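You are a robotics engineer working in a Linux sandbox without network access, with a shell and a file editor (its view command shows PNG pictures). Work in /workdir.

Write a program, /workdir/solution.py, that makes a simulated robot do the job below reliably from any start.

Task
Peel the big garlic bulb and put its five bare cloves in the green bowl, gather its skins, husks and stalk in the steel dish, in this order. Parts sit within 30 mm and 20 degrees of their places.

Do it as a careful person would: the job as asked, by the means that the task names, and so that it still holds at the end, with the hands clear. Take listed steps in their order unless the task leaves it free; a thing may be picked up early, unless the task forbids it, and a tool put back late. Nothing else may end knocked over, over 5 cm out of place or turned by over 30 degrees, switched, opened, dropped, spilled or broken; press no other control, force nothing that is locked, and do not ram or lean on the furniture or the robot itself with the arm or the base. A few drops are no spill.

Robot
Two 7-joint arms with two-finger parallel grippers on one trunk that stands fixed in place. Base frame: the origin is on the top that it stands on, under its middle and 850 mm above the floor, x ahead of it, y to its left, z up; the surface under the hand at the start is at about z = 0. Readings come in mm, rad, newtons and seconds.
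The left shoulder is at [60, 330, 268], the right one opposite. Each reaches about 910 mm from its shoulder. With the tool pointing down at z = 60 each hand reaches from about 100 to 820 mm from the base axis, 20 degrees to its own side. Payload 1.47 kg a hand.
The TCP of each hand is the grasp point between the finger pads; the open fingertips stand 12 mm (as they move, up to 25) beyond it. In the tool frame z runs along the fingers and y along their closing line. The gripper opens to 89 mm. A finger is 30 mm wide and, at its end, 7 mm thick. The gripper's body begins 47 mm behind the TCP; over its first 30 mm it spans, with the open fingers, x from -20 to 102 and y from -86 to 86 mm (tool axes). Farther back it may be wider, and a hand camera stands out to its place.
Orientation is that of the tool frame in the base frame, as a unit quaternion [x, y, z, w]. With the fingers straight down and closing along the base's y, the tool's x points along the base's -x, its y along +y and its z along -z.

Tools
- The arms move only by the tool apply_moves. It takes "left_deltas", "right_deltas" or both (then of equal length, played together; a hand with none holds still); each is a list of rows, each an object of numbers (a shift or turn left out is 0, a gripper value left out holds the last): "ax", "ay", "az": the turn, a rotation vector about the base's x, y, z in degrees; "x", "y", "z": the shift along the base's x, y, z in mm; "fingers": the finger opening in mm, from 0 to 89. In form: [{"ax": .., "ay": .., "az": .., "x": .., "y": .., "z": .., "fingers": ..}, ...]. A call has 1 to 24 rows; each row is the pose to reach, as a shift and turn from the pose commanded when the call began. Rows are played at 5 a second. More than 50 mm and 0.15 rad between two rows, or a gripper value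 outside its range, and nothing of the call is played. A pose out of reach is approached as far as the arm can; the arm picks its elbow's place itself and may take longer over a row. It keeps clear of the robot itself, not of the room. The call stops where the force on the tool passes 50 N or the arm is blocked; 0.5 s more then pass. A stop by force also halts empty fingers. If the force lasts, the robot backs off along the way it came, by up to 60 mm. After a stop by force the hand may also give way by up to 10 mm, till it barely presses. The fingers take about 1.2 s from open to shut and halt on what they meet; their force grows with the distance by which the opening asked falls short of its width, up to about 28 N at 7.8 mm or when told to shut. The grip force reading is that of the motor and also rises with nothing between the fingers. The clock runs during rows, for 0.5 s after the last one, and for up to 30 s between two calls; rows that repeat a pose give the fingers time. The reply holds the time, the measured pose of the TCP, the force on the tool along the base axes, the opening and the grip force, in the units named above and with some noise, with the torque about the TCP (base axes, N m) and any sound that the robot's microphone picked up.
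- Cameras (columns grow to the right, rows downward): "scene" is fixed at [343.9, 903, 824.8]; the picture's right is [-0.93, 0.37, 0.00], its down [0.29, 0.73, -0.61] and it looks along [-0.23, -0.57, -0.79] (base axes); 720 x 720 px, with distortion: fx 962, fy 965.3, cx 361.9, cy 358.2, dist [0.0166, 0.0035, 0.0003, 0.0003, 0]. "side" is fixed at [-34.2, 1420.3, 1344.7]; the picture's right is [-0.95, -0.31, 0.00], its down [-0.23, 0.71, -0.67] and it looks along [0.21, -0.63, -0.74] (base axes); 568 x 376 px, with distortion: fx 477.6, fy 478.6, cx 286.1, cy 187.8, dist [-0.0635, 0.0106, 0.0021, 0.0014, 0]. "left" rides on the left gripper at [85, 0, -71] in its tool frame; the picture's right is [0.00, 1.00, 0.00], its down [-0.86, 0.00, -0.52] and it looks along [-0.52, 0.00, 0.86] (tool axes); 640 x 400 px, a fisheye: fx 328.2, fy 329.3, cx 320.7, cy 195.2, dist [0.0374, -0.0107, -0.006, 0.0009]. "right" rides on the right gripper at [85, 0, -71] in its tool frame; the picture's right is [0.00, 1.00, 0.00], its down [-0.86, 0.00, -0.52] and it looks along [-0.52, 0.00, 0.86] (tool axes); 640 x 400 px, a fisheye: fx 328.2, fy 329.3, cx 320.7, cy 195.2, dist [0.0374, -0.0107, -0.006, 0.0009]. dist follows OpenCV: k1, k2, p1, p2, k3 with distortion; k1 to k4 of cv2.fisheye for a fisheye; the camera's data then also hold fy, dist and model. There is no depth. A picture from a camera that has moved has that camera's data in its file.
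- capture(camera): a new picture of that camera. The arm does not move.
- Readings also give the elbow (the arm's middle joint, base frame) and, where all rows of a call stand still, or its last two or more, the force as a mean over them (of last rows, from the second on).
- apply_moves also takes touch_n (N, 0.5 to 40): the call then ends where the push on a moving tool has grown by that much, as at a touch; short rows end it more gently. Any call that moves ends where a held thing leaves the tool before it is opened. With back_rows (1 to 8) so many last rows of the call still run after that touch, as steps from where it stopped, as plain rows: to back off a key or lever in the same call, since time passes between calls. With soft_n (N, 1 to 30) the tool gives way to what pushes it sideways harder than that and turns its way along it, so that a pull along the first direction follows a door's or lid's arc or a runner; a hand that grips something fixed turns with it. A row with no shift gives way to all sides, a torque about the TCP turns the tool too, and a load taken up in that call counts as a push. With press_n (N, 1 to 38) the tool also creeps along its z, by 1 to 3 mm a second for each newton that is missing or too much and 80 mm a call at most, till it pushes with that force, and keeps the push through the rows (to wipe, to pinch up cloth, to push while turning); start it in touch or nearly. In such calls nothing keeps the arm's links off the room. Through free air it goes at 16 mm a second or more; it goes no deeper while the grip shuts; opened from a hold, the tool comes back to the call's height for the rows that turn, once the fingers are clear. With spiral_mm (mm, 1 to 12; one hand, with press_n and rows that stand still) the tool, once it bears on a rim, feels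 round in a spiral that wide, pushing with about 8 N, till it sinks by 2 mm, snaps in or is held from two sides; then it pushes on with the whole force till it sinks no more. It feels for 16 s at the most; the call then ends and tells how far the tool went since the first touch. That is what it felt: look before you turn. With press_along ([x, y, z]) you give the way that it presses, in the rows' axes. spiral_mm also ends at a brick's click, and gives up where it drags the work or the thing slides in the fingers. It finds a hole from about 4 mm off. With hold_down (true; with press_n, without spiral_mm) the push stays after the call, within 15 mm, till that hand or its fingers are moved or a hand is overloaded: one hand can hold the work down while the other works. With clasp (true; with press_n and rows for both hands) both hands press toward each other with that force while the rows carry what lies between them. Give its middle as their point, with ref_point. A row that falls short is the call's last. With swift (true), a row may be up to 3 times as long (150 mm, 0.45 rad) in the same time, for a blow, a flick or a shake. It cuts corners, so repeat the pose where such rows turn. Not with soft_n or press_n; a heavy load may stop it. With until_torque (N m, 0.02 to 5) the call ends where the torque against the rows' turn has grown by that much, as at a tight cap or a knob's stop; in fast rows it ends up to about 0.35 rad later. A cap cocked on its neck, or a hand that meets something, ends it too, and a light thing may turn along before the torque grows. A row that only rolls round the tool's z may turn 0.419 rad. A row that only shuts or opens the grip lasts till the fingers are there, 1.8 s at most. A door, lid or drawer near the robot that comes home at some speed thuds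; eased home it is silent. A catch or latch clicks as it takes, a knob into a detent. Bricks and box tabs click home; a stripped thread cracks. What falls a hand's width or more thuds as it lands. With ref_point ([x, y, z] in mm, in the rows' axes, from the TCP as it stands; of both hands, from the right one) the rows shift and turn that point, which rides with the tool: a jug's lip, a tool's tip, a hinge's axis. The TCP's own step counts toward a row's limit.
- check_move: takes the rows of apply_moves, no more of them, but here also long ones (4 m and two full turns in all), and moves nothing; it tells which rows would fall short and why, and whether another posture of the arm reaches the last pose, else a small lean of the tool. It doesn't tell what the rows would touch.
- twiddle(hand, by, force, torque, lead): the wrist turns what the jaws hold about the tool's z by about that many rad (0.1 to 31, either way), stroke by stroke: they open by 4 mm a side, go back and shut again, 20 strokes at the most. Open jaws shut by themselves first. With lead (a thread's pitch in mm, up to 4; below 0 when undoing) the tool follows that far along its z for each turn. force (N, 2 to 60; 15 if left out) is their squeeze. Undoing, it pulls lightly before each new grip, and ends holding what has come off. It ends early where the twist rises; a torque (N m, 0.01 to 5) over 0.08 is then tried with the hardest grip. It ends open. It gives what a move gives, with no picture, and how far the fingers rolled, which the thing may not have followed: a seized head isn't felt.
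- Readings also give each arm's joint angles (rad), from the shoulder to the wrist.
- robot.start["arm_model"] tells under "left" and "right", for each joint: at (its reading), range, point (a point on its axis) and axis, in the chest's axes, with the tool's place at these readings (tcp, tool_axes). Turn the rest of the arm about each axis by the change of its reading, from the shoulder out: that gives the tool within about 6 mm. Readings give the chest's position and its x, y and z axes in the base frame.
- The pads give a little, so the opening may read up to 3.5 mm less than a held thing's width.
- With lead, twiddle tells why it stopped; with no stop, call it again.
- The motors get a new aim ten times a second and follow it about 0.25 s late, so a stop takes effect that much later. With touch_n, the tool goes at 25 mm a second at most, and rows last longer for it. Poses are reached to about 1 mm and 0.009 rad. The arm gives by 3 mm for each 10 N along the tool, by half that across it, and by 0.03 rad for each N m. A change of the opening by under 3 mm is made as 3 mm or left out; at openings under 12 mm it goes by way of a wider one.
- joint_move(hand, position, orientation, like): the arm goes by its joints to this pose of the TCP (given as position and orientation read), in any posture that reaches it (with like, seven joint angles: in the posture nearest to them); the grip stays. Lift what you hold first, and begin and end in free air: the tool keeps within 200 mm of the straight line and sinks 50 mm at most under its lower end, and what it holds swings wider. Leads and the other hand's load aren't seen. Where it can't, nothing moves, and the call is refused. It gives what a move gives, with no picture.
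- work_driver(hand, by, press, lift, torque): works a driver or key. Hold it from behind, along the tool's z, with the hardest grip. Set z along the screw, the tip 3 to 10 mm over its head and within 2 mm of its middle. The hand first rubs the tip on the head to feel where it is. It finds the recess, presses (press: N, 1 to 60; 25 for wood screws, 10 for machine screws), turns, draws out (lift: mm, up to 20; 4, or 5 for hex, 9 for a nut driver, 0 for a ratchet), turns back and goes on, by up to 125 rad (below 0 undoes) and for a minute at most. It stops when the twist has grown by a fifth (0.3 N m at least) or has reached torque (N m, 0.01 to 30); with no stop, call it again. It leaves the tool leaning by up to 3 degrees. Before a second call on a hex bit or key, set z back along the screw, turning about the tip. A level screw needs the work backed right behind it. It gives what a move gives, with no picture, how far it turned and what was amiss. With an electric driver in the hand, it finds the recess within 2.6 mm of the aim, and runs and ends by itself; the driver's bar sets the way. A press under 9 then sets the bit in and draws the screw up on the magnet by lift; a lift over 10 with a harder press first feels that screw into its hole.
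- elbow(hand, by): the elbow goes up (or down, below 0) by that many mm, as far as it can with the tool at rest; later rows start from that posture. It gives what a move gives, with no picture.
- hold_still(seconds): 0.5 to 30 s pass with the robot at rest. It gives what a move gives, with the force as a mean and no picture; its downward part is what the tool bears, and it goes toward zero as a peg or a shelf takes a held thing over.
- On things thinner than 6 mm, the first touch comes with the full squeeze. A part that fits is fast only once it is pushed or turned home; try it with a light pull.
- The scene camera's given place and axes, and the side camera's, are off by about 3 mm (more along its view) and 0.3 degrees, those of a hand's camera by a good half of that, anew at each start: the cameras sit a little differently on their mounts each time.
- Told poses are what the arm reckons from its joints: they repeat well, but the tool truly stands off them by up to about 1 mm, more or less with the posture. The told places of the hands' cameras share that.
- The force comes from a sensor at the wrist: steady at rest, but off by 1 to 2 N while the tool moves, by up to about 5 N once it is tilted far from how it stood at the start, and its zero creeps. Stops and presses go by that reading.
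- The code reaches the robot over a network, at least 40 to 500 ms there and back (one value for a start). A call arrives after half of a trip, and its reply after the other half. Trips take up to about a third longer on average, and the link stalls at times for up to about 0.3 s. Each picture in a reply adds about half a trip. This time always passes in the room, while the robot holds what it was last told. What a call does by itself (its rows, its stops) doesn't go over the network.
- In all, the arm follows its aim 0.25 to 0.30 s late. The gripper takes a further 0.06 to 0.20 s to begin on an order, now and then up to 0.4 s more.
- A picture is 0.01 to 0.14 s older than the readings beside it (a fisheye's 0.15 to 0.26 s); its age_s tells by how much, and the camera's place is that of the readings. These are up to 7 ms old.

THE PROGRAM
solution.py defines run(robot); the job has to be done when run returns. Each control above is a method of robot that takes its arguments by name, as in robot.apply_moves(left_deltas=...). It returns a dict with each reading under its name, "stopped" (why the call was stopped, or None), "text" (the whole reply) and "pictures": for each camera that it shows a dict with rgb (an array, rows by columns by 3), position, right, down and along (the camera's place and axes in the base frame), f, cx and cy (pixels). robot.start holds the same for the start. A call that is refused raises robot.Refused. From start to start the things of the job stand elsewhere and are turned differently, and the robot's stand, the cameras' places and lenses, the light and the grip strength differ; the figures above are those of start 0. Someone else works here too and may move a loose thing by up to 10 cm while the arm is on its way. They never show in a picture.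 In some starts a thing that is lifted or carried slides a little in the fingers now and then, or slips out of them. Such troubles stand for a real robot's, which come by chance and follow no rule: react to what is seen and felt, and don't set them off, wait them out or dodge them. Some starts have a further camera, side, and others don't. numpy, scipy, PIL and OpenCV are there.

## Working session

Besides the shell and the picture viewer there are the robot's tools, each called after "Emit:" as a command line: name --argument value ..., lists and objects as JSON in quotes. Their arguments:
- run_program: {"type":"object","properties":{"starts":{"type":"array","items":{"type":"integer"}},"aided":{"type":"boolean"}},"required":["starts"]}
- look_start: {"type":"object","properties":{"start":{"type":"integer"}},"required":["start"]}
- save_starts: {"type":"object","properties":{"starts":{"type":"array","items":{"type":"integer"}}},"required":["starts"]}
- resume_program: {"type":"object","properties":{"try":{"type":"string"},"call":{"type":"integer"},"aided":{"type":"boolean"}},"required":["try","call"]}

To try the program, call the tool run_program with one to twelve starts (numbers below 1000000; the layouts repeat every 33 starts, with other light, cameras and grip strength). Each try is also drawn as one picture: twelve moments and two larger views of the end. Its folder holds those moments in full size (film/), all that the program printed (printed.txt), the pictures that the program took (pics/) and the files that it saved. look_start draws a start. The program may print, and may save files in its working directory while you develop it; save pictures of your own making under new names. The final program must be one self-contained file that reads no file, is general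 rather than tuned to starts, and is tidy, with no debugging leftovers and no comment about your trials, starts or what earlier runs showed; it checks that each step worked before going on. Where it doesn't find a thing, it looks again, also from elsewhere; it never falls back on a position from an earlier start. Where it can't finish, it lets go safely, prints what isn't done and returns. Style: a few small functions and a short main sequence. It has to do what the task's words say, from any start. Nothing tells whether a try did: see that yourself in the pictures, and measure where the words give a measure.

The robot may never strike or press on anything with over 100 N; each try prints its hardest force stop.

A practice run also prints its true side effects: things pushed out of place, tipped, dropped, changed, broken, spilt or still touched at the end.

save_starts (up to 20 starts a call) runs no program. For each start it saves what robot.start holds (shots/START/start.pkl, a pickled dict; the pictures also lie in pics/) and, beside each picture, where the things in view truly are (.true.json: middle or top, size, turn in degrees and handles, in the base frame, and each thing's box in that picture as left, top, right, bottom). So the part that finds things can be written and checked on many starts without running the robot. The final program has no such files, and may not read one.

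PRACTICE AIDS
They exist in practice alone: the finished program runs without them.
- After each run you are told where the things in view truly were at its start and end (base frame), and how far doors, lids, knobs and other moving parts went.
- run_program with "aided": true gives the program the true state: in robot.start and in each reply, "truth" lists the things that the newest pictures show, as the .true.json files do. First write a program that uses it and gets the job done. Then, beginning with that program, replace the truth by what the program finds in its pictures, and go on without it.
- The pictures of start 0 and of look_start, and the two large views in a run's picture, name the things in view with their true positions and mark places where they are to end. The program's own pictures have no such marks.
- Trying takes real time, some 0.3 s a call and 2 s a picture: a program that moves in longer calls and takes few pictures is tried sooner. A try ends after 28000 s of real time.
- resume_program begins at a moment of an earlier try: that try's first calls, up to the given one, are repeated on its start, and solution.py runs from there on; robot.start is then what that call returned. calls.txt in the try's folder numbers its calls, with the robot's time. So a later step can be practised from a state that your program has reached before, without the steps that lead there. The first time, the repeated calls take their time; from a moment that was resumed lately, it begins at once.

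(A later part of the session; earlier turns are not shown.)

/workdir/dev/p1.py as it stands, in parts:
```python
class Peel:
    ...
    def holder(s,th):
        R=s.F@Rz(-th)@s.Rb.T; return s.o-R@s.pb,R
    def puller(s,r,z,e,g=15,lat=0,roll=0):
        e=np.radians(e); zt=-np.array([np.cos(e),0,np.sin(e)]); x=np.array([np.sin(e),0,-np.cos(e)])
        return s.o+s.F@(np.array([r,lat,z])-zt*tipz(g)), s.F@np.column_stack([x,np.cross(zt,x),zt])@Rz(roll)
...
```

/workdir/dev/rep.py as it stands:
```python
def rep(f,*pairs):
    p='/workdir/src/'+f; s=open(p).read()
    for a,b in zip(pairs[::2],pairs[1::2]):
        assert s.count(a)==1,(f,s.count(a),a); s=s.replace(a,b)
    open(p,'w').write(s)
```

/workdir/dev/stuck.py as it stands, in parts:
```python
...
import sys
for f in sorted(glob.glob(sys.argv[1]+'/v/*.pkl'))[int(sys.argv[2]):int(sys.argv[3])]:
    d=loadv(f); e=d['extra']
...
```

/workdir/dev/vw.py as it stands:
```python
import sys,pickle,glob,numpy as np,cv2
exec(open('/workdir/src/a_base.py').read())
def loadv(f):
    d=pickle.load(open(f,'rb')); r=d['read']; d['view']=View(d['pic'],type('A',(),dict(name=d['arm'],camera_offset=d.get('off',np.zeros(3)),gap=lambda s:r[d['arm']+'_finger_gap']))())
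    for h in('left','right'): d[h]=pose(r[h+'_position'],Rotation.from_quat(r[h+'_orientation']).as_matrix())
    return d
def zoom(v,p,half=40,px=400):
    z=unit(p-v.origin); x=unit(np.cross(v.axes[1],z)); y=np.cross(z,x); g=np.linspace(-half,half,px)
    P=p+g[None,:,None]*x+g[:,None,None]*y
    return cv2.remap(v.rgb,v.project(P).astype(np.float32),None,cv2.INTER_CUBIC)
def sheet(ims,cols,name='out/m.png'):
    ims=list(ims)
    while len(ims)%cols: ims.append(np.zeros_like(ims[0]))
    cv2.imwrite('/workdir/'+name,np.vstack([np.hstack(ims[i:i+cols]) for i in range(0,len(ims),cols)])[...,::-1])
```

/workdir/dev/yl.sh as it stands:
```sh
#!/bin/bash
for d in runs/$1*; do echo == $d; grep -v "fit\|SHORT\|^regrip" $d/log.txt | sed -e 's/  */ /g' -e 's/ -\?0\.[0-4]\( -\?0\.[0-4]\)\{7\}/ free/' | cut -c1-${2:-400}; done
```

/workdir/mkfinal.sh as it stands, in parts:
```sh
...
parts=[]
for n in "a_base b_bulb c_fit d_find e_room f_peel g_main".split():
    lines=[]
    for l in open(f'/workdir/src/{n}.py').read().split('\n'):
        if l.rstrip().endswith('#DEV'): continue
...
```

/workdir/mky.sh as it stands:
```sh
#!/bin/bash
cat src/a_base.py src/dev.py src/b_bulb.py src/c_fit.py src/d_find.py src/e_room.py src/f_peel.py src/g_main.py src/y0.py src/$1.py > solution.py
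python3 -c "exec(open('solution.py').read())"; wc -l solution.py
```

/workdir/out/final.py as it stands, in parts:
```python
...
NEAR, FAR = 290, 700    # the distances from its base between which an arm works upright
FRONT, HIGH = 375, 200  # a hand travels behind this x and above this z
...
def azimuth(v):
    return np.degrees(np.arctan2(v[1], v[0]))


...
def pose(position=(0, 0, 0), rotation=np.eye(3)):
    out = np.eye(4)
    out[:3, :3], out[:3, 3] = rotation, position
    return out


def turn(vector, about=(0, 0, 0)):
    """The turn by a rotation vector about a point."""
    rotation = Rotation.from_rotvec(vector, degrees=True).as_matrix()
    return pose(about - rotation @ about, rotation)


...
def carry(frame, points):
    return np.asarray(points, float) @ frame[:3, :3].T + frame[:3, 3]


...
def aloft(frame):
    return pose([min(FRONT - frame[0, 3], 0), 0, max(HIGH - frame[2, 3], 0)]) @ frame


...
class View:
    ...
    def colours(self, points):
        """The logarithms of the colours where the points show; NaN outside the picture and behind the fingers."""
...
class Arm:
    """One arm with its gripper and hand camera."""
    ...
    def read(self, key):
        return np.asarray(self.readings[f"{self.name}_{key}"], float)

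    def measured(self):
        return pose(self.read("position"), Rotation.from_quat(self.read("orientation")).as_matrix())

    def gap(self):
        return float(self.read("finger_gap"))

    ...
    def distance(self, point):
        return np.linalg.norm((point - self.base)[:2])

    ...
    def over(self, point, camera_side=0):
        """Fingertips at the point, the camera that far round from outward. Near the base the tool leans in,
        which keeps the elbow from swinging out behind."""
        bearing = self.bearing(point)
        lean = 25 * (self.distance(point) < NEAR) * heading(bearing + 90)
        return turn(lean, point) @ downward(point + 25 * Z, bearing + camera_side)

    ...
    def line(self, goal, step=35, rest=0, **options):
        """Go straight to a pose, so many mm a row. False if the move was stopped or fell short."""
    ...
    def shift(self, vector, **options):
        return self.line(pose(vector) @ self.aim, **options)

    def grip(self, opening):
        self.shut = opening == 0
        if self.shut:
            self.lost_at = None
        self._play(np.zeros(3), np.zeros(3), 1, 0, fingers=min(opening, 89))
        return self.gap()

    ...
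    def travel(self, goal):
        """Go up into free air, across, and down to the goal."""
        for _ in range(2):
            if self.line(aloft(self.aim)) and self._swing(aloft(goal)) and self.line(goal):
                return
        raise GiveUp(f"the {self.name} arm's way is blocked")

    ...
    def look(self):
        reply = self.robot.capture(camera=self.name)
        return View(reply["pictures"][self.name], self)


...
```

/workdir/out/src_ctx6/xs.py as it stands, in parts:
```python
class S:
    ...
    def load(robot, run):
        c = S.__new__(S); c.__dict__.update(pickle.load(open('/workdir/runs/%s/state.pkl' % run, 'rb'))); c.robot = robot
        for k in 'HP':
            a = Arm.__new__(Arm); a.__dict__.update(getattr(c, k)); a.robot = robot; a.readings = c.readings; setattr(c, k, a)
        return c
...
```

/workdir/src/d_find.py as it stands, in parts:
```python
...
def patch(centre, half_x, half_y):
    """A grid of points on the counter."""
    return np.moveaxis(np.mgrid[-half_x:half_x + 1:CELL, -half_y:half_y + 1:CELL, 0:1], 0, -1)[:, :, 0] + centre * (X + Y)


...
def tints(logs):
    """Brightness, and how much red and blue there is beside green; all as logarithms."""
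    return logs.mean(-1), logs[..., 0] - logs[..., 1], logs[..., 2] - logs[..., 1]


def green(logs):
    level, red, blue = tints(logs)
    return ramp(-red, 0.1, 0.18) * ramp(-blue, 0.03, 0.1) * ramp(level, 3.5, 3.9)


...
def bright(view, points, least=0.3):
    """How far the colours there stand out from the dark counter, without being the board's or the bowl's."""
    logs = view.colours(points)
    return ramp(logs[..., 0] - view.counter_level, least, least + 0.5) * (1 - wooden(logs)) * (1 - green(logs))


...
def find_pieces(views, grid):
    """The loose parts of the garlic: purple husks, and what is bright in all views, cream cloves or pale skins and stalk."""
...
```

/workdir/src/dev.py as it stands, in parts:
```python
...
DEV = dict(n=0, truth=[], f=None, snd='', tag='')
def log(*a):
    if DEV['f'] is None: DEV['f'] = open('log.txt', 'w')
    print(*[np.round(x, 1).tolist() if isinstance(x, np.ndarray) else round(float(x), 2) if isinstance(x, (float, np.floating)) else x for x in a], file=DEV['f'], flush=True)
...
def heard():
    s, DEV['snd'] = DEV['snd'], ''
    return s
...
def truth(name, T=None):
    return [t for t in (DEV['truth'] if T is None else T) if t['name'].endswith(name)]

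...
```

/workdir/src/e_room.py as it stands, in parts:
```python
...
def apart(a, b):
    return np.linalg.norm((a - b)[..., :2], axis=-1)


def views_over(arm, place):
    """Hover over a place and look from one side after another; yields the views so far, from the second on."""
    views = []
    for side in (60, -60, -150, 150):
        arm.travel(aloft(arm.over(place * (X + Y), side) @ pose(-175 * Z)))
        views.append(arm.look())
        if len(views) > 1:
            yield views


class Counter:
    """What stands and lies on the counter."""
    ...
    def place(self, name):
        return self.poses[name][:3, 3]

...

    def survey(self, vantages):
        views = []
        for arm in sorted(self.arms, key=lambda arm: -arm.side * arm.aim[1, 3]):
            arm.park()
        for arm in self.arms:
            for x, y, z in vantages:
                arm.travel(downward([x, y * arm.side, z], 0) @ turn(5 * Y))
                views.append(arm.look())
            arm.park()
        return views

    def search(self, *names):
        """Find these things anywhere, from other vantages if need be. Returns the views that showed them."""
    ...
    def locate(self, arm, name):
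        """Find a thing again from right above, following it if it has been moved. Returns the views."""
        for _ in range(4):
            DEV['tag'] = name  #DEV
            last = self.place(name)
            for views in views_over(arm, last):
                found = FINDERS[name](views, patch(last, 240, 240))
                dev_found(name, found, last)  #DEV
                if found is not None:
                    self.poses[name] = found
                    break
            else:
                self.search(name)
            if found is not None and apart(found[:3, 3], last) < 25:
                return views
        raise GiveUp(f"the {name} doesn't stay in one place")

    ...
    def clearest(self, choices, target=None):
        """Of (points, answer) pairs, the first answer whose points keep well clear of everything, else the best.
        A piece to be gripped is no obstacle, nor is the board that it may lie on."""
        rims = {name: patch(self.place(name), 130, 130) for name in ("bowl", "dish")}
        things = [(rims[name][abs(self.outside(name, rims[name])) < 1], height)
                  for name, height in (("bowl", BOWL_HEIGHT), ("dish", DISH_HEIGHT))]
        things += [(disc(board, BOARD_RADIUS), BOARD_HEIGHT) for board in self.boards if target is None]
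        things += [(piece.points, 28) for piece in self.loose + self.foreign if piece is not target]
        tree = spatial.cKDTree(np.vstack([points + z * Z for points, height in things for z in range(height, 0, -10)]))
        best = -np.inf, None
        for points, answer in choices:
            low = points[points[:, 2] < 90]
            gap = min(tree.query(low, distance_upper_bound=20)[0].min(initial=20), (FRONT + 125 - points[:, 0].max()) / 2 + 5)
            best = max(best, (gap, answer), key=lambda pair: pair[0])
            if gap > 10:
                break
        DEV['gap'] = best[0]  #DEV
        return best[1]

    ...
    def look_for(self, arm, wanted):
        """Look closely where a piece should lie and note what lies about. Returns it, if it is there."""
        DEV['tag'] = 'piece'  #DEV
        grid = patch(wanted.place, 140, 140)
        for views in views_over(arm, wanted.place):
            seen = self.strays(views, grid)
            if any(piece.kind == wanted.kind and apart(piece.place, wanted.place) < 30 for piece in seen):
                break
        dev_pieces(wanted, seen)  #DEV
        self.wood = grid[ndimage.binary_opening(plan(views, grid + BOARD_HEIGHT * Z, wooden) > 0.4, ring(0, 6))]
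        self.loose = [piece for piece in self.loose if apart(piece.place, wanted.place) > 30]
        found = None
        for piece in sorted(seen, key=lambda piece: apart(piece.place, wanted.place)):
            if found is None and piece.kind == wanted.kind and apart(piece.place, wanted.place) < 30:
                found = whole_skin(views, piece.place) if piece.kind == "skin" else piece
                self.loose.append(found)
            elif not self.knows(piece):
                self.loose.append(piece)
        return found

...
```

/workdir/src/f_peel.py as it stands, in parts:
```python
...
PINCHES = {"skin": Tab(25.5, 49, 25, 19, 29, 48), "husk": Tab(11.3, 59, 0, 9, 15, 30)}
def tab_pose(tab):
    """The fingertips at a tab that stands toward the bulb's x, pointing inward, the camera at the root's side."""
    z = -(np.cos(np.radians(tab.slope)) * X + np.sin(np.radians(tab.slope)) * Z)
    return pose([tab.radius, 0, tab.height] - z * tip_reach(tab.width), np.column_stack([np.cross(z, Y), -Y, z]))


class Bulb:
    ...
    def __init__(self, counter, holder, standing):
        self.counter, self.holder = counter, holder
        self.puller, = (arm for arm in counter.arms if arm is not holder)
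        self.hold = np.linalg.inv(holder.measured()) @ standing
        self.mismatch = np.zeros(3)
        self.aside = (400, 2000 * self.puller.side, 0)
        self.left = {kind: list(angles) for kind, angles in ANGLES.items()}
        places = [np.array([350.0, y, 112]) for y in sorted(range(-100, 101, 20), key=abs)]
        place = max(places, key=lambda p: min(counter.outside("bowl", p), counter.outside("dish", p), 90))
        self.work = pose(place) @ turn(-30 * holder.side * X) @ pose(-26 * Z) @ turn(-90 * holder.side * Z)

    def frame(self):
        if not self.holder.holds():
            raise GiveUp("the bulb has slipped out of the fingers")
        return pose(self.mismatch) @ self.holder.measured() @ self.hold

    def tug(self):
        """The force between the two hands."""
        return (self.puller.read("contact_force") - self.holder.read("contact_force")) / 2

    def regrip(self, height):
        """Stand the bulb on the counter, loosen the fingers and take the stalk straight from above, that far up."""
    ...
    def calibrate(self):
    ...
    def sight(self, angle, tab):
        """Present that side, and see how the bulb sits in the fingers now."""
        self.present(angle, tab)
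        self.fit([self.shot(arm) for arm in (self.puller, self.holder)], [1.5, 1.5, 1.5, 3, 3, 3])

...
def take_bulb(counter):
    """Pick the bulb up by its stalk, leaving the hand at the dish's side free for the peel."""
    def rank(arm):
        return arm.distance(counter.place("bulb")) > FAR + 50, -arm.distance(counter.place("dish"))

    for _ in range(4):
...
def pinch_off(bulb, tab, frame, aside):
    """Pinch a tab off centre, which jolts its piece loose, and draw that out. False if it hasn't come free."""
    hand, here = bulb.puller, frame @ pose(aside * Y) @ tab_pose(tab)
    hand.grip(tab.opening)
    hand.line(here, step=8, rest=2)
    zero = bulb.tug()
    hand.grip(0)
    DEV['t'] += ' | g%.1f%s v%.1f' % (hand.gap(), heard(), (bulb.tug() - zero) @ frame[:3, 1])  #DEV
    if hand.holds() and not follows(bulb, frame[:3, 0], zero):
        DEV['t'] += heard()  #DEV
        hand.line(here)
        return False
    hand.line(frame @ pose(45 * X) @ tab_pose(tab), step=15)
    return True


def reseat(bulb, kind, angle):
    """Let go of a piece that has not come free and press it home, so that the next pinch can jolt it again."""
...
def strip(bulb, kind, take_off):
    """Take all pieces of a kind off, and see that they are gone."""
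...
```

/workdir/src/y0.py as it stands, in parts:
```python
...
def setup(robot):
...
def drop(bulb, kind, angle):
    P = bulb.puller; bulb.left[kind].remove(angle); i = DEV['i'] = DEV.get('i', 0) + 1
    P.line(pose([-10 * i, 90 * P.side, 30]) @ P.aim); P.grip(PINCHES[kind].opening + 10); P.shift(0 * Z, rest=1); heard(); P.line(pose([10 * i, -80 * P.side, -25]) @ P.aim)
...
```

```bash
cd /workdir; cat > src/y10.py <<'E'
SKINS = ()
def zs(bulb):
    inv = np.linalg.inv(bulb.frame()); st = truth('big garlic stalk')
    if not st: return ''
    s = carry(inv, st[0]['centre']); o = []
    for t in DEV['truth']:
        p = carry(inv, t['centre'])
        if np.hypot(*p[:2]) < 35 and 10 < p[2] < 60 and 'stalk' not in t['name']:
            q = p - s + [0, 0, 52]; o.append((t['name'].split()[-1][0], int(azimuth(q) % 360), q[2]))
    return ' '.join('%s%d:%.1f' % x for x in sorted(o))
def run(robot):
    bulb = setup(robot); tab = PINCHES['skin']; hand = bulb.puller
    for angle in (0, 180):
        DEV['t'] = ''; bulb.sight(angle, tab); frame = bulb.frame() @ turn(angle * Z); log(zs(bulb))
        here = frame @ tab_pose(tab); hand.grip(tab.opening); hand.line(here, step=8, rest=2); zero = bulb.tug(); hand.grip(0)
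        DEV['t'] += 'g%s v%.1f' % (heard(), (bulb.tug() - zero) @ frame[:3, 1])
        for k in range(10):
            hand.shift(0.5 * frame[:3, 0], rest=1); f = (zero - bulb.tug()) @ frame[:3, 0]
            DEV['t'] += ' %.1f%s' % (f, heard())
            if f > 1.6: break
        hand.line(here); reseat(bulb, 'skin', angle); log('abuse', angle, DEV['t'], heard())
        for k in range(8):
            aside = 1.5 * (-1) ** k
            DEV['t'] = ''; bulb.sight(angle, tab); frame = bulb.frame() @ turn(angle * Z); z = zs(bulb)
            if pinch_off(bulb, tab, frame, aside):
                log('skin', angle, DEV['t'], 'OK', heard(), z); drop(bulb, 'skin', angle); break
            reseat(bulb, 'skin', angle); log('skin', angle, DEV['t'], 'AGAIN', heard(), z)
E
./mky.sh y10
```

```text
1350 solution.py
```

Emit:
run_program --starts '[2011,2005,1997]' --aided true

```text
start 2011: the program ran to its end; ended at 163 s after 121 calls; force stops 0; side effects: big garlic is still touched; picture: runs/102_start2011/film.png
truly, at the start (base frame, mm): bowl middle [223.0, 0.0, 34.0], turned -45.0 degrees; steel dish middle [141.0, 585.0, 30.0], turned 46.0 degrees; purple garlic husk middle [226.0, 251.0, 38.0], turned -121.0 degrees; purple garlic husk middle [242.0, 260.0, 38.0], turned -121.0 degrees; purple garlic husk middle [242.0, 278.0, 38.0], turned -121.0 degrees; purple garlic husk middle [222.0, 287.0, 38.0], turned -121.0 degrees; purple garlic husk middle [209.0, 265.0, 38.0], turned -121.0 degrees; big garlic skin middle [220.0, 255.0, 32.0], turned -121.0 degrees; big garlic skin middle [236.0, 282.0, 32.0], turned -121.0 degrees; big garlic stalk middle [228.0, 268.0, 52.0], turned -121.0 degrees; little garlic board middle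 [228.0, 268.0, 4.0], turned -121.0 degrees
truly, at the end (base frame, mm): bowl middle [223.0, 0.0, 34.0], turned -45.0 degrees; big garlic clove middle [344.0, -87.0, 105.0], turned 88.0 degrees; big garlic clove middle [363.0, -111.0, 118.0], turned 88.0 degrees; steel dish middle [141.0, 585.0, 30.0], turned 46.0 degrees; purple garlic husk middle [344.0, -80.0, 114.0], turned 88.0 degrees; purple garlic husk middle [334.0, -94.0, 122.0], turned 88.0 degrees; purple garlic husk middle [342.0, -108.0, 130.0], turned 88.0 degrees; purple garlic husk middle [364.0, -106.0, 129.0], turned 88.0 degrees; purple garlic husk middle [365.0, -83.0, 116.0], turned 88.0 degrees; big garlic skin middle [369.0, -301.0, 14.0], turned -43.0 degrees; big garlic skin middle [352.0, -278.0, 19.0], turned 161.0 degrees; big garlic stalk middle [350.0, -87.0, 134.0], turned 88.0 degrees; little garlic board middle [228.0, 268.0, 4.0], turned -121.0 degrees

start 2005: the program ran to its end; ended at 163 s after 122 calls; force stops 0; side effects: big garlic is still touched; picture: runs/102_start2005/film.png
truly, at the start (base frame, mm): bowl middle [196.0, -142.0, 34.0], turned 159.0 degrees; steel dish middle [243.0, -562.0, 30.0], turned 157.0 degrees; purple garlic husk middle [238.0, -316.0, 38.0], turned 56.0 degrees; purple garlic husk middle [221.0, -324.0, 38.0], turned 56.0 degrees; purple garlic husk middle [220.0, -342.0, 38.0], turned 56.0 degrees; purple garlic husk middle [240.0, -352.0, 38.0], turned 56.0 degrees; purple garlic husk middle [255.0, -331.0, 38.0], turned 56.0 degrees; big garlic skin middle [244.0, -320.0, 32.0], turned 56.0 degrees; big garlic skin middle [226.0, -346.0, 32.0], turned 56.0 degrees; big garlic stalk middle [235.0, -333.0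, 52.0], turned 56.0 degrees
truly, at the end (base frame, mm): bowl middle [196.0, -142.0, 34.0], turned 159.0 degrees; big garlic clove middle [356.0, -14.0, 104.0], turned -89.0 degrees; big garlic clove middle [355.0, 12.0, 119.0], turned -89.0 degrees; big garlic clove middle [335.0, 9.0, 117.0], turned -89.0 degrees; steel dish middle [243.0, -562.0, 30.0], turned 157.0 degrees; purple garlic husk middle [356.0, -21.0, 114.0], turned -89.0 degrees; purple garlic husk middle [366.0, -7.0, 122.0], turned -89.0 degrees; purple garlic husk middle [356.0, 7.0, 130.0], turned -89.0 degrees; purple garlic husk middle [334.0, 4.0, 128.0], turned -89.0 degrees; purple garlic husk middle [334.0, -18.0, 115.0], turned -89.0 degrees; big garlic skin middle [308.0, 200.0, 14.0], turned 139.0 degrees; big garlic skin middle [307.0, 165.0, 19.0], turned -61.0 degrees; big garlic stalk middle [349.0, -14.0, 134.0], turned -89.0 degrees; little garlic board middle [235.0, -333.0, 4.0], turned 56.0 degrees

start 1997: the program ran to its end; ended at 262 s after 198 calls; force stops 0; side effects: big garlic is still touched; picture: runs/102_start1997/film.png
truly, at the start (base frame, mm): bowl middle [110.0, 150.0, 34.0], turned 3.0 degrees; steel dish middle [236.0, 513.0, 30.0], turned -27.0 degrees; purple garlic husk middle [238.0, 290.0, 38.0], turned -91.0 degrees; purple garlic husk middle [247.0, 305.0, 38.0], turned -90.0 degrees; purple garlic husk middle [238.0, 321.0, 38.0], turned -91.0 degrees; purple garlic husk middle [216.0, 319.0, 38.0], turned -91.0 degrees; purple garlic husk middle [216.0, 293.0, 38.0], turned -91.0 degrees; big garlic skin middle [231.0, 290.0, 32.0], turned -91.0 degrees; big garlic skin middle [231.0, 321.0, 32.0], turned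 -91.0 degrees; big garlic stalk middle [231.0, 306.0, 52.0], turned -91.0 degrees; garlic skin middle [260.0, 1025.0, 16.0], turned -103.0 degrees; garlic bulb middle [269.0, 1036.0, 27.0], turned -103.0 degrees; garlic skin middle [276.0, 1023.0, 16.0], turned -103.0 degrees; garlic skin middle [258.0, 1037.0, 16.0], turned -103.0 degrees
truly, at the end (base frame, mm): bowl middle [110.0, 150.0, 34.0], turned 3.0 degrees; big garlic clove middle [346.0, 13.0, 104.0], turned 89.0 degrees; big garlic clove middle [366.0, -10.0, 117.0], turned 89.0 degrees; steel dish middle [236.0, 513.0, 30.0], turned -27.0 degrees; purple garlic husk middle [345.0, 19.0, 113.0], turned 88.0 degrees; purple garlic husk middle [335.0, 6.0, 121.0], turned 89.0 degrees; purple garlic husk middle [345.0, -8.0, 129.0], turned 89.0 degrees; purple garlic husk middle [367.0, -5.0, 128.0], turned 89.0 degrees; purple garlic husk middle [367.0, 17.0, 115.0], turned 89.0 degrees; big garlic skin middle [374.0, -200.0, 14.0], turned -43.0 degrees; big garlic skin middle [358.0, -176.0, 19.0], turned 170.0 degrees; big garlic stalk middle [352.0, 13.0, 134.0], turned 89.0 degrees; little garlic board middle [231.0, 306.0, 4.0], turned -91.0 degrees
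```

```bash
cd /workdir; dev/yl.sh 102 260
```

```text
== runs/102_start1997
h23:38.2 h89:38.2 h159:38.1 h230:38.3 h311:38.7 s0:31.5 s183:32.2
abuse 0 g v-0.0 0.0 -0.0 2.3 B o 
skin 0 | g18.7 v-0.9 -0.2 -0.1 -0.1 -0.1 1.7 B<pop, pop, pop><snap, snap, snap> o AGAIN h27:37.8 h93:37.6 h156:38.0 h230:38.4 h311:38.0 s3:32.0 s179:32.2
skin 0 | g18.7 v0.8 0.7 0.8 B o AGAIN h25:37.7 h92:37.5 h158:37.9 h232:38.0 h312:37.6 s0:31.5 s182:32.2
skin 0 | g18.7 v-0.8 -0.3 -0.3 -0.4 1.1 B o AGAIN h25:37.7 h92:37.6 h157:38.0 h232:38.0 h311:37.6 s0:32.0 s182:32.2
skin 0 | g18.7<pop> v0.4 -0.4 0.6 0.8<snap> B o AGAIN h24:37.6 h91:37.3 h158:37.9 h230:38.2 h313:37.7 s2:31.4 s179:31.7
skin 0 | g18.7<pop> v-0.5 free OK h26:37.6 h93:37.3 h156:37.9 h229:37.8 h311:36.9 s1:31.5 s181:31.3
c20:26.3 h23:37.9 h91:38.2 h158:37.5 h230:37.8 h309:37.8 s180:31.9
abuse 180 g v-0.2 0.1 1.2 1.1 2.4 B o 
skin 180 | g18.7<pop> v0.0 0.2 1.0<snap> B o AGAIN c24:25.9 h23:37.6 h89:38.0 h155:38.1 h229:37.9 h311:37.5 s179:31.4
skin 180 | g18.7<pop> v0.7 -0.0 -0.2 1.0<snap> B o AGAIN c21:25.8 h22:37.4 h88:37.9 h155:38.1 h227:38.1 h309:37.6 s178:31.5
skin 180 | g18.3<pop> v-0.3 free OK c24:25.7 h22:37.0 h88:37.0 h156:37.3 h227:38.2 h309:37.6 s177:31.6
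== runs/102_start2005
c230:26.2 h22:38.1 h88:38.1 h154:37.6 h229:38.4 h311:37.4 s179:31.8 s359:32.3
abuse 0 g<pop> v-0.7 free 0.1 0.1 B<snap> o 
skin 0 | g18.5<pop> v-0.3 free OK c229:25.3 h21:37.3 h89:37.2 h158:37.1 h228:37.5 h308:38.0 s182:31.3 s357:31.5
c25:26.1 c229:26.6 h24:38.3 h90:38.1 h157:37.9 h231:37.8 h311:37.7 s181:31.2
abuse 180 g<pop> v-0.3 free -0.1 0.0 B<snap> o 
skin 180 | g18.5<pop> v-0.5 free OK c24:26.1 c231:25.8 h24:37.7 h90:38.0 h157:37.9 h230:37.8 h311:37.7 s180:31.2
== runs/102_start2011
h23:38.1 h89:38.0 h156:38.1 h227:37.6 h312:37.9 s180:30.9 s359:31.4
abuse 0 g<pop> v-0.2 free 0.1 0.2 B<snap> o 
skin 0 | g18.7<pop> v-0.2 free OK h24:37.3 h90:37.9 h157:38.0 h230:37.6 h311:38.1 s0:32.0 s181:31.3
c23:26.0 h21:38.2 h89:37.4 h156:37.2 h228:37.2 h310:37.4 s180:31.4
abuse 180 g<pop> v-0.2 free -0.1 -0.1 B<snap> o 
skin 180 | g18.7<pop> v-0.4 free OK c24:26.8 h25:38.1 h91:38.3 h154:38.3 h225:38.2 h310:38.1 s176:32.4
```

```bash
cd /workdir; cat > dev/t1.py <<'E'
exec(open('/workdir/dev/vw.py').read())
ims=[]
for n in (69,70,73,74,99,100,101,102):
    d=loadv('runs/101_start2003/v/%03d.pkl'%n); print(n,d['tag'],[ (t['name'][-5:],t['centre']) for t in d['truth'] if 'skin' in t['name']])
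    ims.append(zoom(d['view'],np.array([345,100,20.]),90,300))
sheet(ims,4)
E
python3 dev/t1.py
```

```text
69 bears-clove-234 [(' skin', [401.0, 485.0, 15.0]), (' skin', [340.0, 76.0, 22.0])]
70 bears-clove-306 [(' skin', [401.0, 485.0, 15.0]), (' skin', [340.0, 76.0, 22.0])]
73 bowl [(' skin', [401.0, 485.0, 15.0]), (' skin', [340.0, 76.0, 22.0])]
74 bowl [(' skin', [401.0, 485.0, 15.0]), (' skin', [340.0, 76.0, 22.0])]
99 piece [(' skin', [135.0, 492.0, 19.0]), (' skin', [348.0, 63.0, 28.0])]
100 piece [(' skin', [135.0, 492.0, 19.0]), (' skin', [348.0, 63.0, 28.0])]
101 piece [(' skin', [135.0, 492.0, 19.0]), (' skin', [348.0, 63.0, 28.0])]
102 piece [(' skin', [135.0, 492.0, 19.0]), (' skin', [348.0, 63.0, 28.0])]
```

View /workdir/out/m.png

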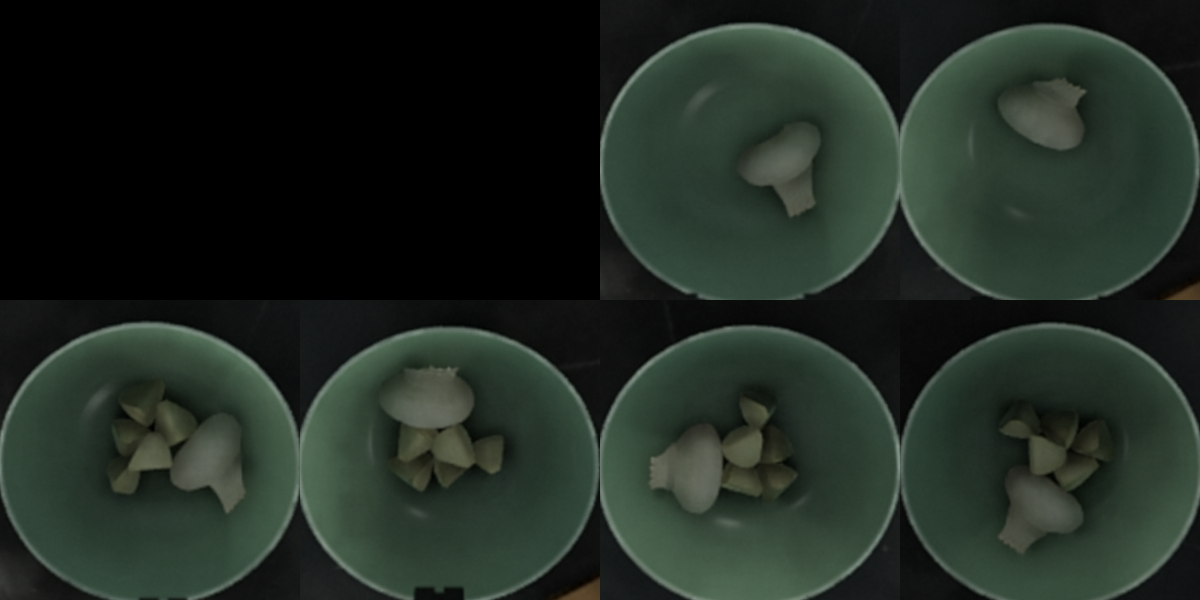

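```bash
cd /workdir; cat > dev/t2.py <<'E'
exec(open('/workdir/dev/vw.py').read())
DEV={}
for n in 'b_bulb c_fit d_find'.split(): exec(open(f'/workdir/src/{n}.py').read())
for r in sorted(glob.glob('runs/096*')+glob.glob('runs/101*')):
    vs=[]
    for f in sorted(glob.glob(r+'/v/*.pkl')):
        d=pickle.load(open(f,'rb'))
        if d['tag']=='bowl':
            vs.append(loadv(f))
            if len(vs)==2: break
    if len(vs)<2: continue
    b=np.array([t for t in vs[0]['truth'] if t['name']=='bowl'][0]['centre'])*(1,1,0)
    views=[d['view'] for d in vs]; g=patch(b,140,140)
    P=[p for p in find_pieces(views,g) if np.linalg.norm(p.place-b)<76]
    votes=np.array([bright(v,g+10*Z) for v in views]); ins=np.linalg.norm(g-b,axis=-1)<60
    print(r,[(p.kind,np.round(p.place-b),len(p.points)*4) for p in P],(np.fmin.reduce(votes)[ins]>0.5).sum()*4, round(float(np.nanmax(np.fmin.reduce(votes)[ins])),2), round(float(views[0].counter_level),2), np.round(np.nanmedian(np.array(tints(views[0].colours(g+10*Z)))[:,ins],1),2))
    if '2003' in r:
        ims=[np.repeat((np.nan_to_num(v)*255).astype(np.uint8)[...,None],3,2) for v in list(votes)+[green(v.colours(g+10*Z)) for v in views]]
        sheet([cv2.resize(i,None,fx=2,fy=2) for i in ims],4)
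        s=np.linalg.norm(g-[340,76,0],axis=-1)<10
        for v in views: print(np.round(np.nanmedian(np.array(tints(v.colours(g+25*Z)))[:,s],1),2))
E
python3 dev/t2.py
```

```text
runs/096_start1007 [] 4 0.67 3.85 [ 4.31 -0.26 -0.14]
runs/096_start1008 [] 68 1.0 3.8 [ 4.37 -0.27 -0.15]
runs/096_start1013 [] 0 0.0 3.6 [ 4.01 -0.27 -0.17]
runs/096_start992 [] 20 0.94 4.02 [ 4.76 -0.22 -0.17]
runs/096_start994 [] 24 0.81 3.88 [ 4.82 -0.22 -0.15]
runs/096_start995 [] 0 0.0 3.96 [ 4.37 -0.28 -0.16]
runs/101_start1982 [] 20 0.85 3.89 [ 4.67 -0.22 -0.17]
runs/101_start1997 [] 16 0.62 3.87 [ 4.34 -0.26 -0.14]
runs/101_start2003 [] 288 0.73 3.71 [ 4.16 -0.25 -0.17]
[ 4.6  -0.05 -0.11]
[ 4.46 -0.04 -0.14]
runs/101_start2005 [] 16 0.79 4.1 [ 4.4  -0.24 -0.16]
runs/101_start2010 [] 12 0.77 3.81 [ 4.71 -0.23 -0.16]
```

```bash
cd /workdir; cat > dev/p.py <<'E'
exec(open('/workdir/dev/rep.py').read())
rep('e_room.py',
'''def views_over(arm, place):
    """Hover over a place and look from one side after another; yields the views so far, from the second on."""
    views = []
    for side in (60, -60, -150, 150):
        arm.travel(aloft(arm.over(place * (X + Y), side) @ pose(-175 * Z)))
        views.append(arm.look())
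        if len(views) > 1:
            yield views


''','',
'''    def survey(self, vantages):''',
'''    def off_posts(self, points):
        """How far the points keep from the axes of the arms' bases and of the mast between them."""
        return min(apart(points, post).min() for post in [0 * Z] + [arm.base for arm in self.arms])

    def views_over(self, arm, place):
        """Hover over a place and look from one side after another; yields the views so far, from the second on."""
        goals = [aloft(arm.over(place * (X + Y), side) @ pose(-175 * Z)) for side in (60, -60, -150, 150)]
        views = []
        for goal in sorted(goals, key=lambda goal: self.off_posts(carry(goal, 108 * X)) < 100):
            if len(views) < 2 or self.off_posts(carry(goal, 108 * X)) > 100:
                arm.travel(goal)
                views.append(arm.look())
                if len(views) > 1:
                    yield views

    def survey(self, vantages):''',
'for views in views_over(arm, last):','for views in self.views_over(arm, last):',
'for views in views_over(arm, wanted.place):','for views in self.views_over(arm, wanted.place):',
'''            gap = min(tree.query(low, distance_upper_bound=20)[0].min(initial=20), (FRONT + 125 - points[:, 0].max()) / 2 + 5)
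''','''            gap = min(tree.query(low, distance_upper_bound=20)[0].min(initial=20), self.off_posts(points) - 80,
                      (FRONT + 125 - points[:, 0].max()) / 2 + 5)
''')
rep('f_peel.py',
'''        return arm.distance(counter.place("bulb")) > FAR + 50, -arm.distance(counter.place("dish"))
''','''        place = counter.place("bulb")
        crowded = any(other.distance(place) < 170 for other in counter.arms if other is not arm)
        return crowded or arm.distance(place) > FAR + 50, -arm.distance(counter.place("dish"))
''',
'''        self.mismatch = np.zeros(3)
''','''        self.mismatch, self.felt = np.zeros(3), np.zeros(3)
''',
'''        return pose(self.mismatch) @ self.holder.measured() @ self.hold
''','''        return pose(self.mismatch + self.felt) @ self.holder.measured() @ self.hold
''',
'''    """Pinch a tab off centre, which jolts its piece loose, and draw that out. False if it hasn't come free."""
''','''    """Pinch a tab off centre, which jolts its piece loose, and draw that out. False if it hasn't come free;
    the sideways force has then told where the tab truly stands."""
''',
'''    DEV['t'] += ' | g%.1f%s v%.1f' % (hand.gap(), heard(), (bulb.tug() - zero) @ frame[:3, 1])  #DEV
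''','''    sideways = (bulb.tug() - zero) @ frame[:3, 1]
    DEV['t'] += ' | g%.1f%s v%.1f' % (hand.gap(), heard(), sideways)  #DEV
''',
'''        hand.line(here)
        return False
''','''        hand.line(here)
        bulb.felt += 0.7 * np.clip(sideways + 0.3 * aside, -1, 1) * frame[:3, 1]
        DEV['t'] += ' f%.1f' % bulb.felt[0]  #DEV
        return False
''')
E
python3 dev/p.py; cat > src/y11.py <<'E'
def run(robot):
    readings = dict(robot.start)
    counter = Counter([Arm(robot, name, readings) for name in ("left", "right")])
    counter.search("bulb", "bowl", "dish")
    bulb = take_bulb(counter); bulb.regrip(103); bulb.calibrate()
    wrong = 1.7 * (1 if robot.start['left_position'][2] % 2 > 1 else -1); log('wrong', wrong)
    bulb.mismatch += wrong * X; bulb.puller.camera_offset[1] += 0
    fit = bulb.fit
    def fit2(shots, doubts):
        bulb.mismatch -= wrong * X; fit(shots, doubts); bulb.mismatch += wrong * X
    bulb.fit = fit2
    try:
        strip(bulb, "skin", pull_off)
        strip(bulb, "husk", pull_off)
    except GiveUp as e: log('GIVEUP', e)
E
./mky.sh y11
```

```text
1350 solution.py
```

Emit:
run_program --starts '[1980,1994,1999]' --aided true

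```text
start 1980: the program ran to its end; ended at 469 s after 337 calls; force stops 0; side effects: big garlic is still touched; picture: runs/103_start1980/film.png
truly, at the start (base frame, mm): bowl middle [256.0, 72.0, 34.0], turned -173.0 degrees; steel dish middle [186.0, 521.0, 30.0], turned -138.0 degrees; purple garlic husk middle [192.0, 251.0, 38.0], turned -82.0 degrees; purple garlic husk middle [199.0, 268.0, 38.0], turned -82.0 degrees; purple garlic husk middle [187.0, 282.0, 38.0], turned -82.0 degrees; purple garlic husk middle [166.0, 276.0, 38.0], turned -82.0 degrees; purple garlic husk middle [170.0, 251.0, 38.0], turned -82.0 degrees; big garlic skin middle [185.0, 250.0, 32.0], turned -82.0 degrees; big garlic skin middle [180.0, 281.0, 32.0], turned -82.0 degrees; big garlic stalk middle [183.0, 266.0, 52.0], turned -82.0 degrees; little garlic board middle [183.0, 266.0, 4.0], turned -82.0 degrees
truly, at the end (base frame, mm): bowl middle [256.0, 72.0, 34.0], turned -173.0 degrees; big garlic clove middle [356.0, -70.0, 106.0], turned 34.0 degrees; big garlic clove middle [339.0, -71.0, 107.0], turned 34.0 degrees; big garlic clove middle [333.0, -85.0, 115.0], turned 34.0 degrees; big garlic clove middle [348.0, -97.0, 122.0], turned 34.0 degrees; big garlic clove middle [366.0, -85.0, 115.0], turned 34.0 degrees; steel dish middle [186.0, 521.0, 30.0], turned -138.0 degrees; purple garlic husk middle [270.0, -91.0, 11.0], turned -32.0 degrees; purple garlic husk middle [320.0, -143.0, 10.0], turned -63.0 degrees; purple garlic husk middle [397.0, -152.0, 11.0], turned -132.0 degrees; purple garlic husk middle [173.0, -43.0, 13.0], turned 156.0 degrees; purple garlic husk middle [400.0, -80.0, 13.0], turned 65.0 degrees; big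 garlic skin middle [379.0, -287.0, 15.0], turned -71.0 degrees; big garlic skin middle [348.0, -207.0, 15.0], turned 122.0 degrees; big garlic stalk middle [348.0, -69.0, 135.0], turned 34.0 degrees; little garlic board middle [183.0, 266.0, 4.0], turned -82.0 degrees

start 1994: the program ran to its end; ended at 490 s after 352 calls; force stops 0; side effects: big garlic is still touched; picture: runs/103_start1994/film.png
truly, at the start (base frame, mm): bowl middle [166.0, 16.0, 34.0], turned -131.0 degrees; steel dish middle [247.0, 441.0, 30.0], turned -159.0 degrees; purple garlic husk middle [173.0, 208.0, 38.0], turned -90.0 degrees; purple garlic husk middle [182.0, 224.0, 38.0], turned -90.0 degrees; purple garlic husk middle [173.0, 240.0, 38.0], turned -90.0 degrees; purple garlic husk middle [151.0, 237.0, 38.0], turned -90.0 degrees; purple garlic husk middle [151.0, 211.0, 38.0], turned -90.0 degrees; big garlic skin middle [166.0, 208.0, 32.0], turned -90.0 degrees; big garlic skin middle [166.0, 240.0, 32.0], turned -90.0 degrees; big garlic stalk middle [166.0, 224.0, 52.0], turned -90.0 degrees; little garlic board middle [166.0, 224.0, 4.0], turned -90.0 degrees
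truly, at the end (base frame, mm): bowl middle [166.0, 16.0, 34.0], turned -131.0 degrees; big garlic clove middle [358.0, 11.0, 105.0], turned 30.0 degrees; big garlic clove middle [341.0, 10.0, 106.0], turned 30.0 degrees; big garlic clove middle [334.0, -3.0, 114.0], turned 30.0 degrees; big garlic clove middle [347.0, -16.0, 121.0], turned 30.0 degrees; big garlic clove middle [367.0, -5.0, 114.0], turned 30.0 degrees; steel dish middle [247.0, 441.0, 30.0], turned -159.0 degrees; purple garlic husk middle [270.0, -92.0, 11.0], turned -30.0 degrees; purple garlic husk middle [320.0, -143.0, 10.0], turned -63.0 degrees; purple garlic husk middle [397.0, -151.0, 11.0], turned -130.0 degrees; purple garlic husk middle [347.0, -53.0, 10.0], turned 173.0 degrees; purple garlic husk middle [398.0, -80.0, 13.0], turned 64.0 degrees; big garlic skin middle [378.0, -285.0, 15.0], turned -71.0 degrees; big garlic skin middle [347.0, -206.0, 15.0], turned 123.0 degrees; big garlic stalk middle [350.0, 12.0, 134.0], turned 30.0 degrees; little garlic board middle [166.0, 224.0, 4.0], turned -90.0 degrees

start 1999: the program ran to its end; ended at 582 s after 354 calls; force stops 0; side effects: big garlic is still touched; picture: runs/103_start1999/film.png
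truly, at the start (base frame, mm): bowl middle [341.0, 125.0, 34.0], turned -14.0 degrees; steel dish middle [118.0, 529.0, 30.0], turned -118.0 degrees; purple garlic husk middle [227.0, 297.0, 38.0], turned -96.0 degrees; purple garlic husk middle [238.0, 312.0, 38.0], turned -95.0 degrees; purple garlic husk middle [230.0, 328.0, 38.0], turned -96.0 degrees; purple garlic husk middle [208.0, 328.0, 38.0], turned -96.0 degrees; purple garlic husk middle [206.0, 302.0, 38.0], turned -96.0 degrees; big garlic skin middle [220.0, 298.0, 32.0], turned -96.0 degrees; big garlic skin middle [223.0, 329.0, 32.0], turned -96.0 degrees; big garlic stalk middle [222.0, 313.0, 52.0], turned -96.0 degrees
truly, at the end (base frame, mm): bowl middle [341.0, 125.0, 34.0], turned -14.0 degrees; big garlic clove middle [372.0, -41.0, 113.0], turned 26.0 degrees; big garlic clove middle [409.0, -104.0, 9.0], turned 136.0 degrees; big garlic clove middle [346.0, -53.0, 119.0], turned 24.0 degrees; big garlic clove middle [358.0, -66.0, 131.0], turned 26.0 degrees; big garlic clove middle [310.0, -46.0, 11.0], turned -134.0 degrees; steel dish middle [118.0, 529.0, 30.0], turned -118.0 degrees; purple garlic husk middle [301.0, 10.0, 5.0], turned -51.0 degrees; purple garlic husk middle [416.0, -95.0, 9.0], turned 136.0 degrees; purple garlic husk middle [398.0, -150.0, 11.0], turned -125.0 degrees; purple garlic husk middle [393.0, 34.0, 3.0], turned 144.0 degrees; purple garlic husk middle [304.0, -46.0, 23.0], turned -136.0 degrees; big garlic skin middle [378.0, -287.0, 15.0], turned -70.0 degrees; big garlic skin middle [348.0, -206.0, 15.0], turned 121.0 degrees; big garlic stalk middle [358.0, -35.0, 139.0], turned 26.0 degrees; little garlic board middle [222.0, 313.0, 4.0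], turned -96.0 degrees
```

```bash
cd /workdir; dev/yl.sh 103 230 | grep -v "^ locate\|^search\|^bulb\|^ lay.* True"
```

```text
== runs/103_start1980
wrong 1.7
skin 0 | g18.9<pop> v-0.2 -0.0 0.3 0.6 0.6 1.3<snap> f0.2 B o AGAIN up s2 h5 c0
skin 0 | g18.9<pop, pop> v0.2 0.0 0.2 0.4 1.6<snap> f-0.0 B o<snap> AGAIN up s2 h5 c0
skin 0 | g18.9<pop> v-0.2 free True up s2 h5 c0
skin 180 | g18.4<pop> v-0.3 free True up s1 h5 c1
inspect skin [(0, 0.99), (180, 0.73)] []
husk 162 | g8.8<pop> v-0.9 free cream 0.00 purple 0.90 True up s0 h5 c4
husk 90 | g8.8<pop> v-0.1 free cream 0.00 purple 0.99 True up s0 h4 c4
husk 18 | g8.8<pop> v0.0 free cream 0.00 purple 0.97 True up s0 h3 c5
husk 306 | g8.8<pop> v0.3 free cream 0.00 purple 0.89 True up s0 h2 c5
husk 234 | g8.8<pop> v0.0 free cream 0.00 purple 0.98 True up s0 h1 c5
inspect husk [(162, 0.0), (90, 0.0), (18, 0.0), (306, 0.0), (234, 0.0)] []
== runs/103_start1994
wrong 1.7
skin 0 | g18.4 v-0.5 0.2 0.3 0.9<pop, pop> f-0.1 B<snap, snap> o AGAIN up s2 h5 c0
skin 0 | g18.4<pop> v0.5 -0.2 -0.2 0.8<snap> f-0.0 B o AGAIN up s2 h5 c0
skin 0 | g18.4<pop> v-0.7 free True up s2 h5 c0
skin 180 | g18.4<pop> v-0.3 free True up s1 h5 c2
inspect skin [(0, 0.95), (180, 0.71)] []
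husk 162 | g8.8<pop> v-0.1 0.2 0.1 1.3 f0.2 B o CLAMP g29.2 [ 0.6 -0.1 -0.1] <snap> o AGAIN up s0 h5 c3
husk 162 | g8.8<pop> v-0.1 free cream 0.00 purple 0.89 True up s0 h5 c4
husk 90 | g8.8<pop> v0.2 free cream 0.00 purple 0.90 True up s0 h4 c5
husk 18 | g8.8<pop> v-0.0 free cream 0.00 purple 0.84 True up s0 h3 c5
husk 306 | g8.8<pop> v0.2 free cream 0.00 purple 0.73 True up s0 h2 c5
husk 234 | g8.8<pop> v0.1 free cream 0.00 purple 0.94 True up s0 h1 c5
inspect husk [(162, 0.0), (90, 0.0), (18, 0.0), (306, 0.0), (234, 0.0)] []
== runs/103_start1999
wrong -1.7
skin 0 | g18.7 v0.1 -0.0 0.0 0.1 0.1 0.6 0.6 2.0<pop> f0.4 B<snap> o<pop> AGAIN up s2 h5 c0
skin 0 | g18.7 v0.0 free True up s2 h5 c0
skin 180 | g18.7 v-0.3 -0.0 -0.0 1.0 f0.5 B o AGAIN up s1 h5 c1
skin 180 | g18.7<pop> v0.4 -0.2 -0.2 -0.2 0.0 0.1 0.1 0.7<snap> f0.5 B<pop><pop> o<snap> AGAIN up s1 h5 c2
skin 180 | g18.7<pop> v-0.4 0.0 0.0 0.0 0.0 1.2<snap> f0.5 B o AGAIN up s1 h5 c2
skin 180 | g18.7<pop> v0.2 free True up s1 h5 c2
inspect skin [(0, 0.91), (180, 0.74)] []
husk 162 | g8.8<pop> v0.2 0.2 1.0<snap> f1.0 B o CLAMP g31.7 [-0.6 -0.5 -2.6] o AGAIN up s0 h5 c3
husk 162 | g8.8<pop> v0.4 free cream 0.00 purple 0.92 True up s0 h5 c3
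husk 90 | g8.8 v-0.7 -0.2 0.6 0.7 f0.7 B o CLAMP g30.8 [-0.6 0.5 -3. ] <snap> o<pop> AGAIN up s0 h4 c3
 STOP right 498.6 stopped in row 1 (right hand): the held thing left the tool; the commanded pose is now the
husk 90 | g8.4 v-0.2 free cream 0.20 purple 0.02 [ 0.4 -0.3 -0.2] [ 1. -0.7 0.4] [ 0.5 -0.4 0.9] [ 0.7 -0.3 -0.4] B o<thud> CLAMP g0.0 [0.3 0.3 0.1] <pop, pop, pop, thud><thud> o AGAIN up s0 h1 c4
husk 90 | g0.0 v0.0 False up s0 h1 c4
husk 18 | g0.0 v0.0 False up s0 h1 c4
husk 306 | g0.0<pop><pop> v-0.3 False up s0 h1 c3
husk 234 | g0.0 v0.0 False up s0 h1 c4
inspect husk [(162, 0.0), (90, 0.0), (18, 0.0), (306, 0.0), (234, 0.0)] []
```

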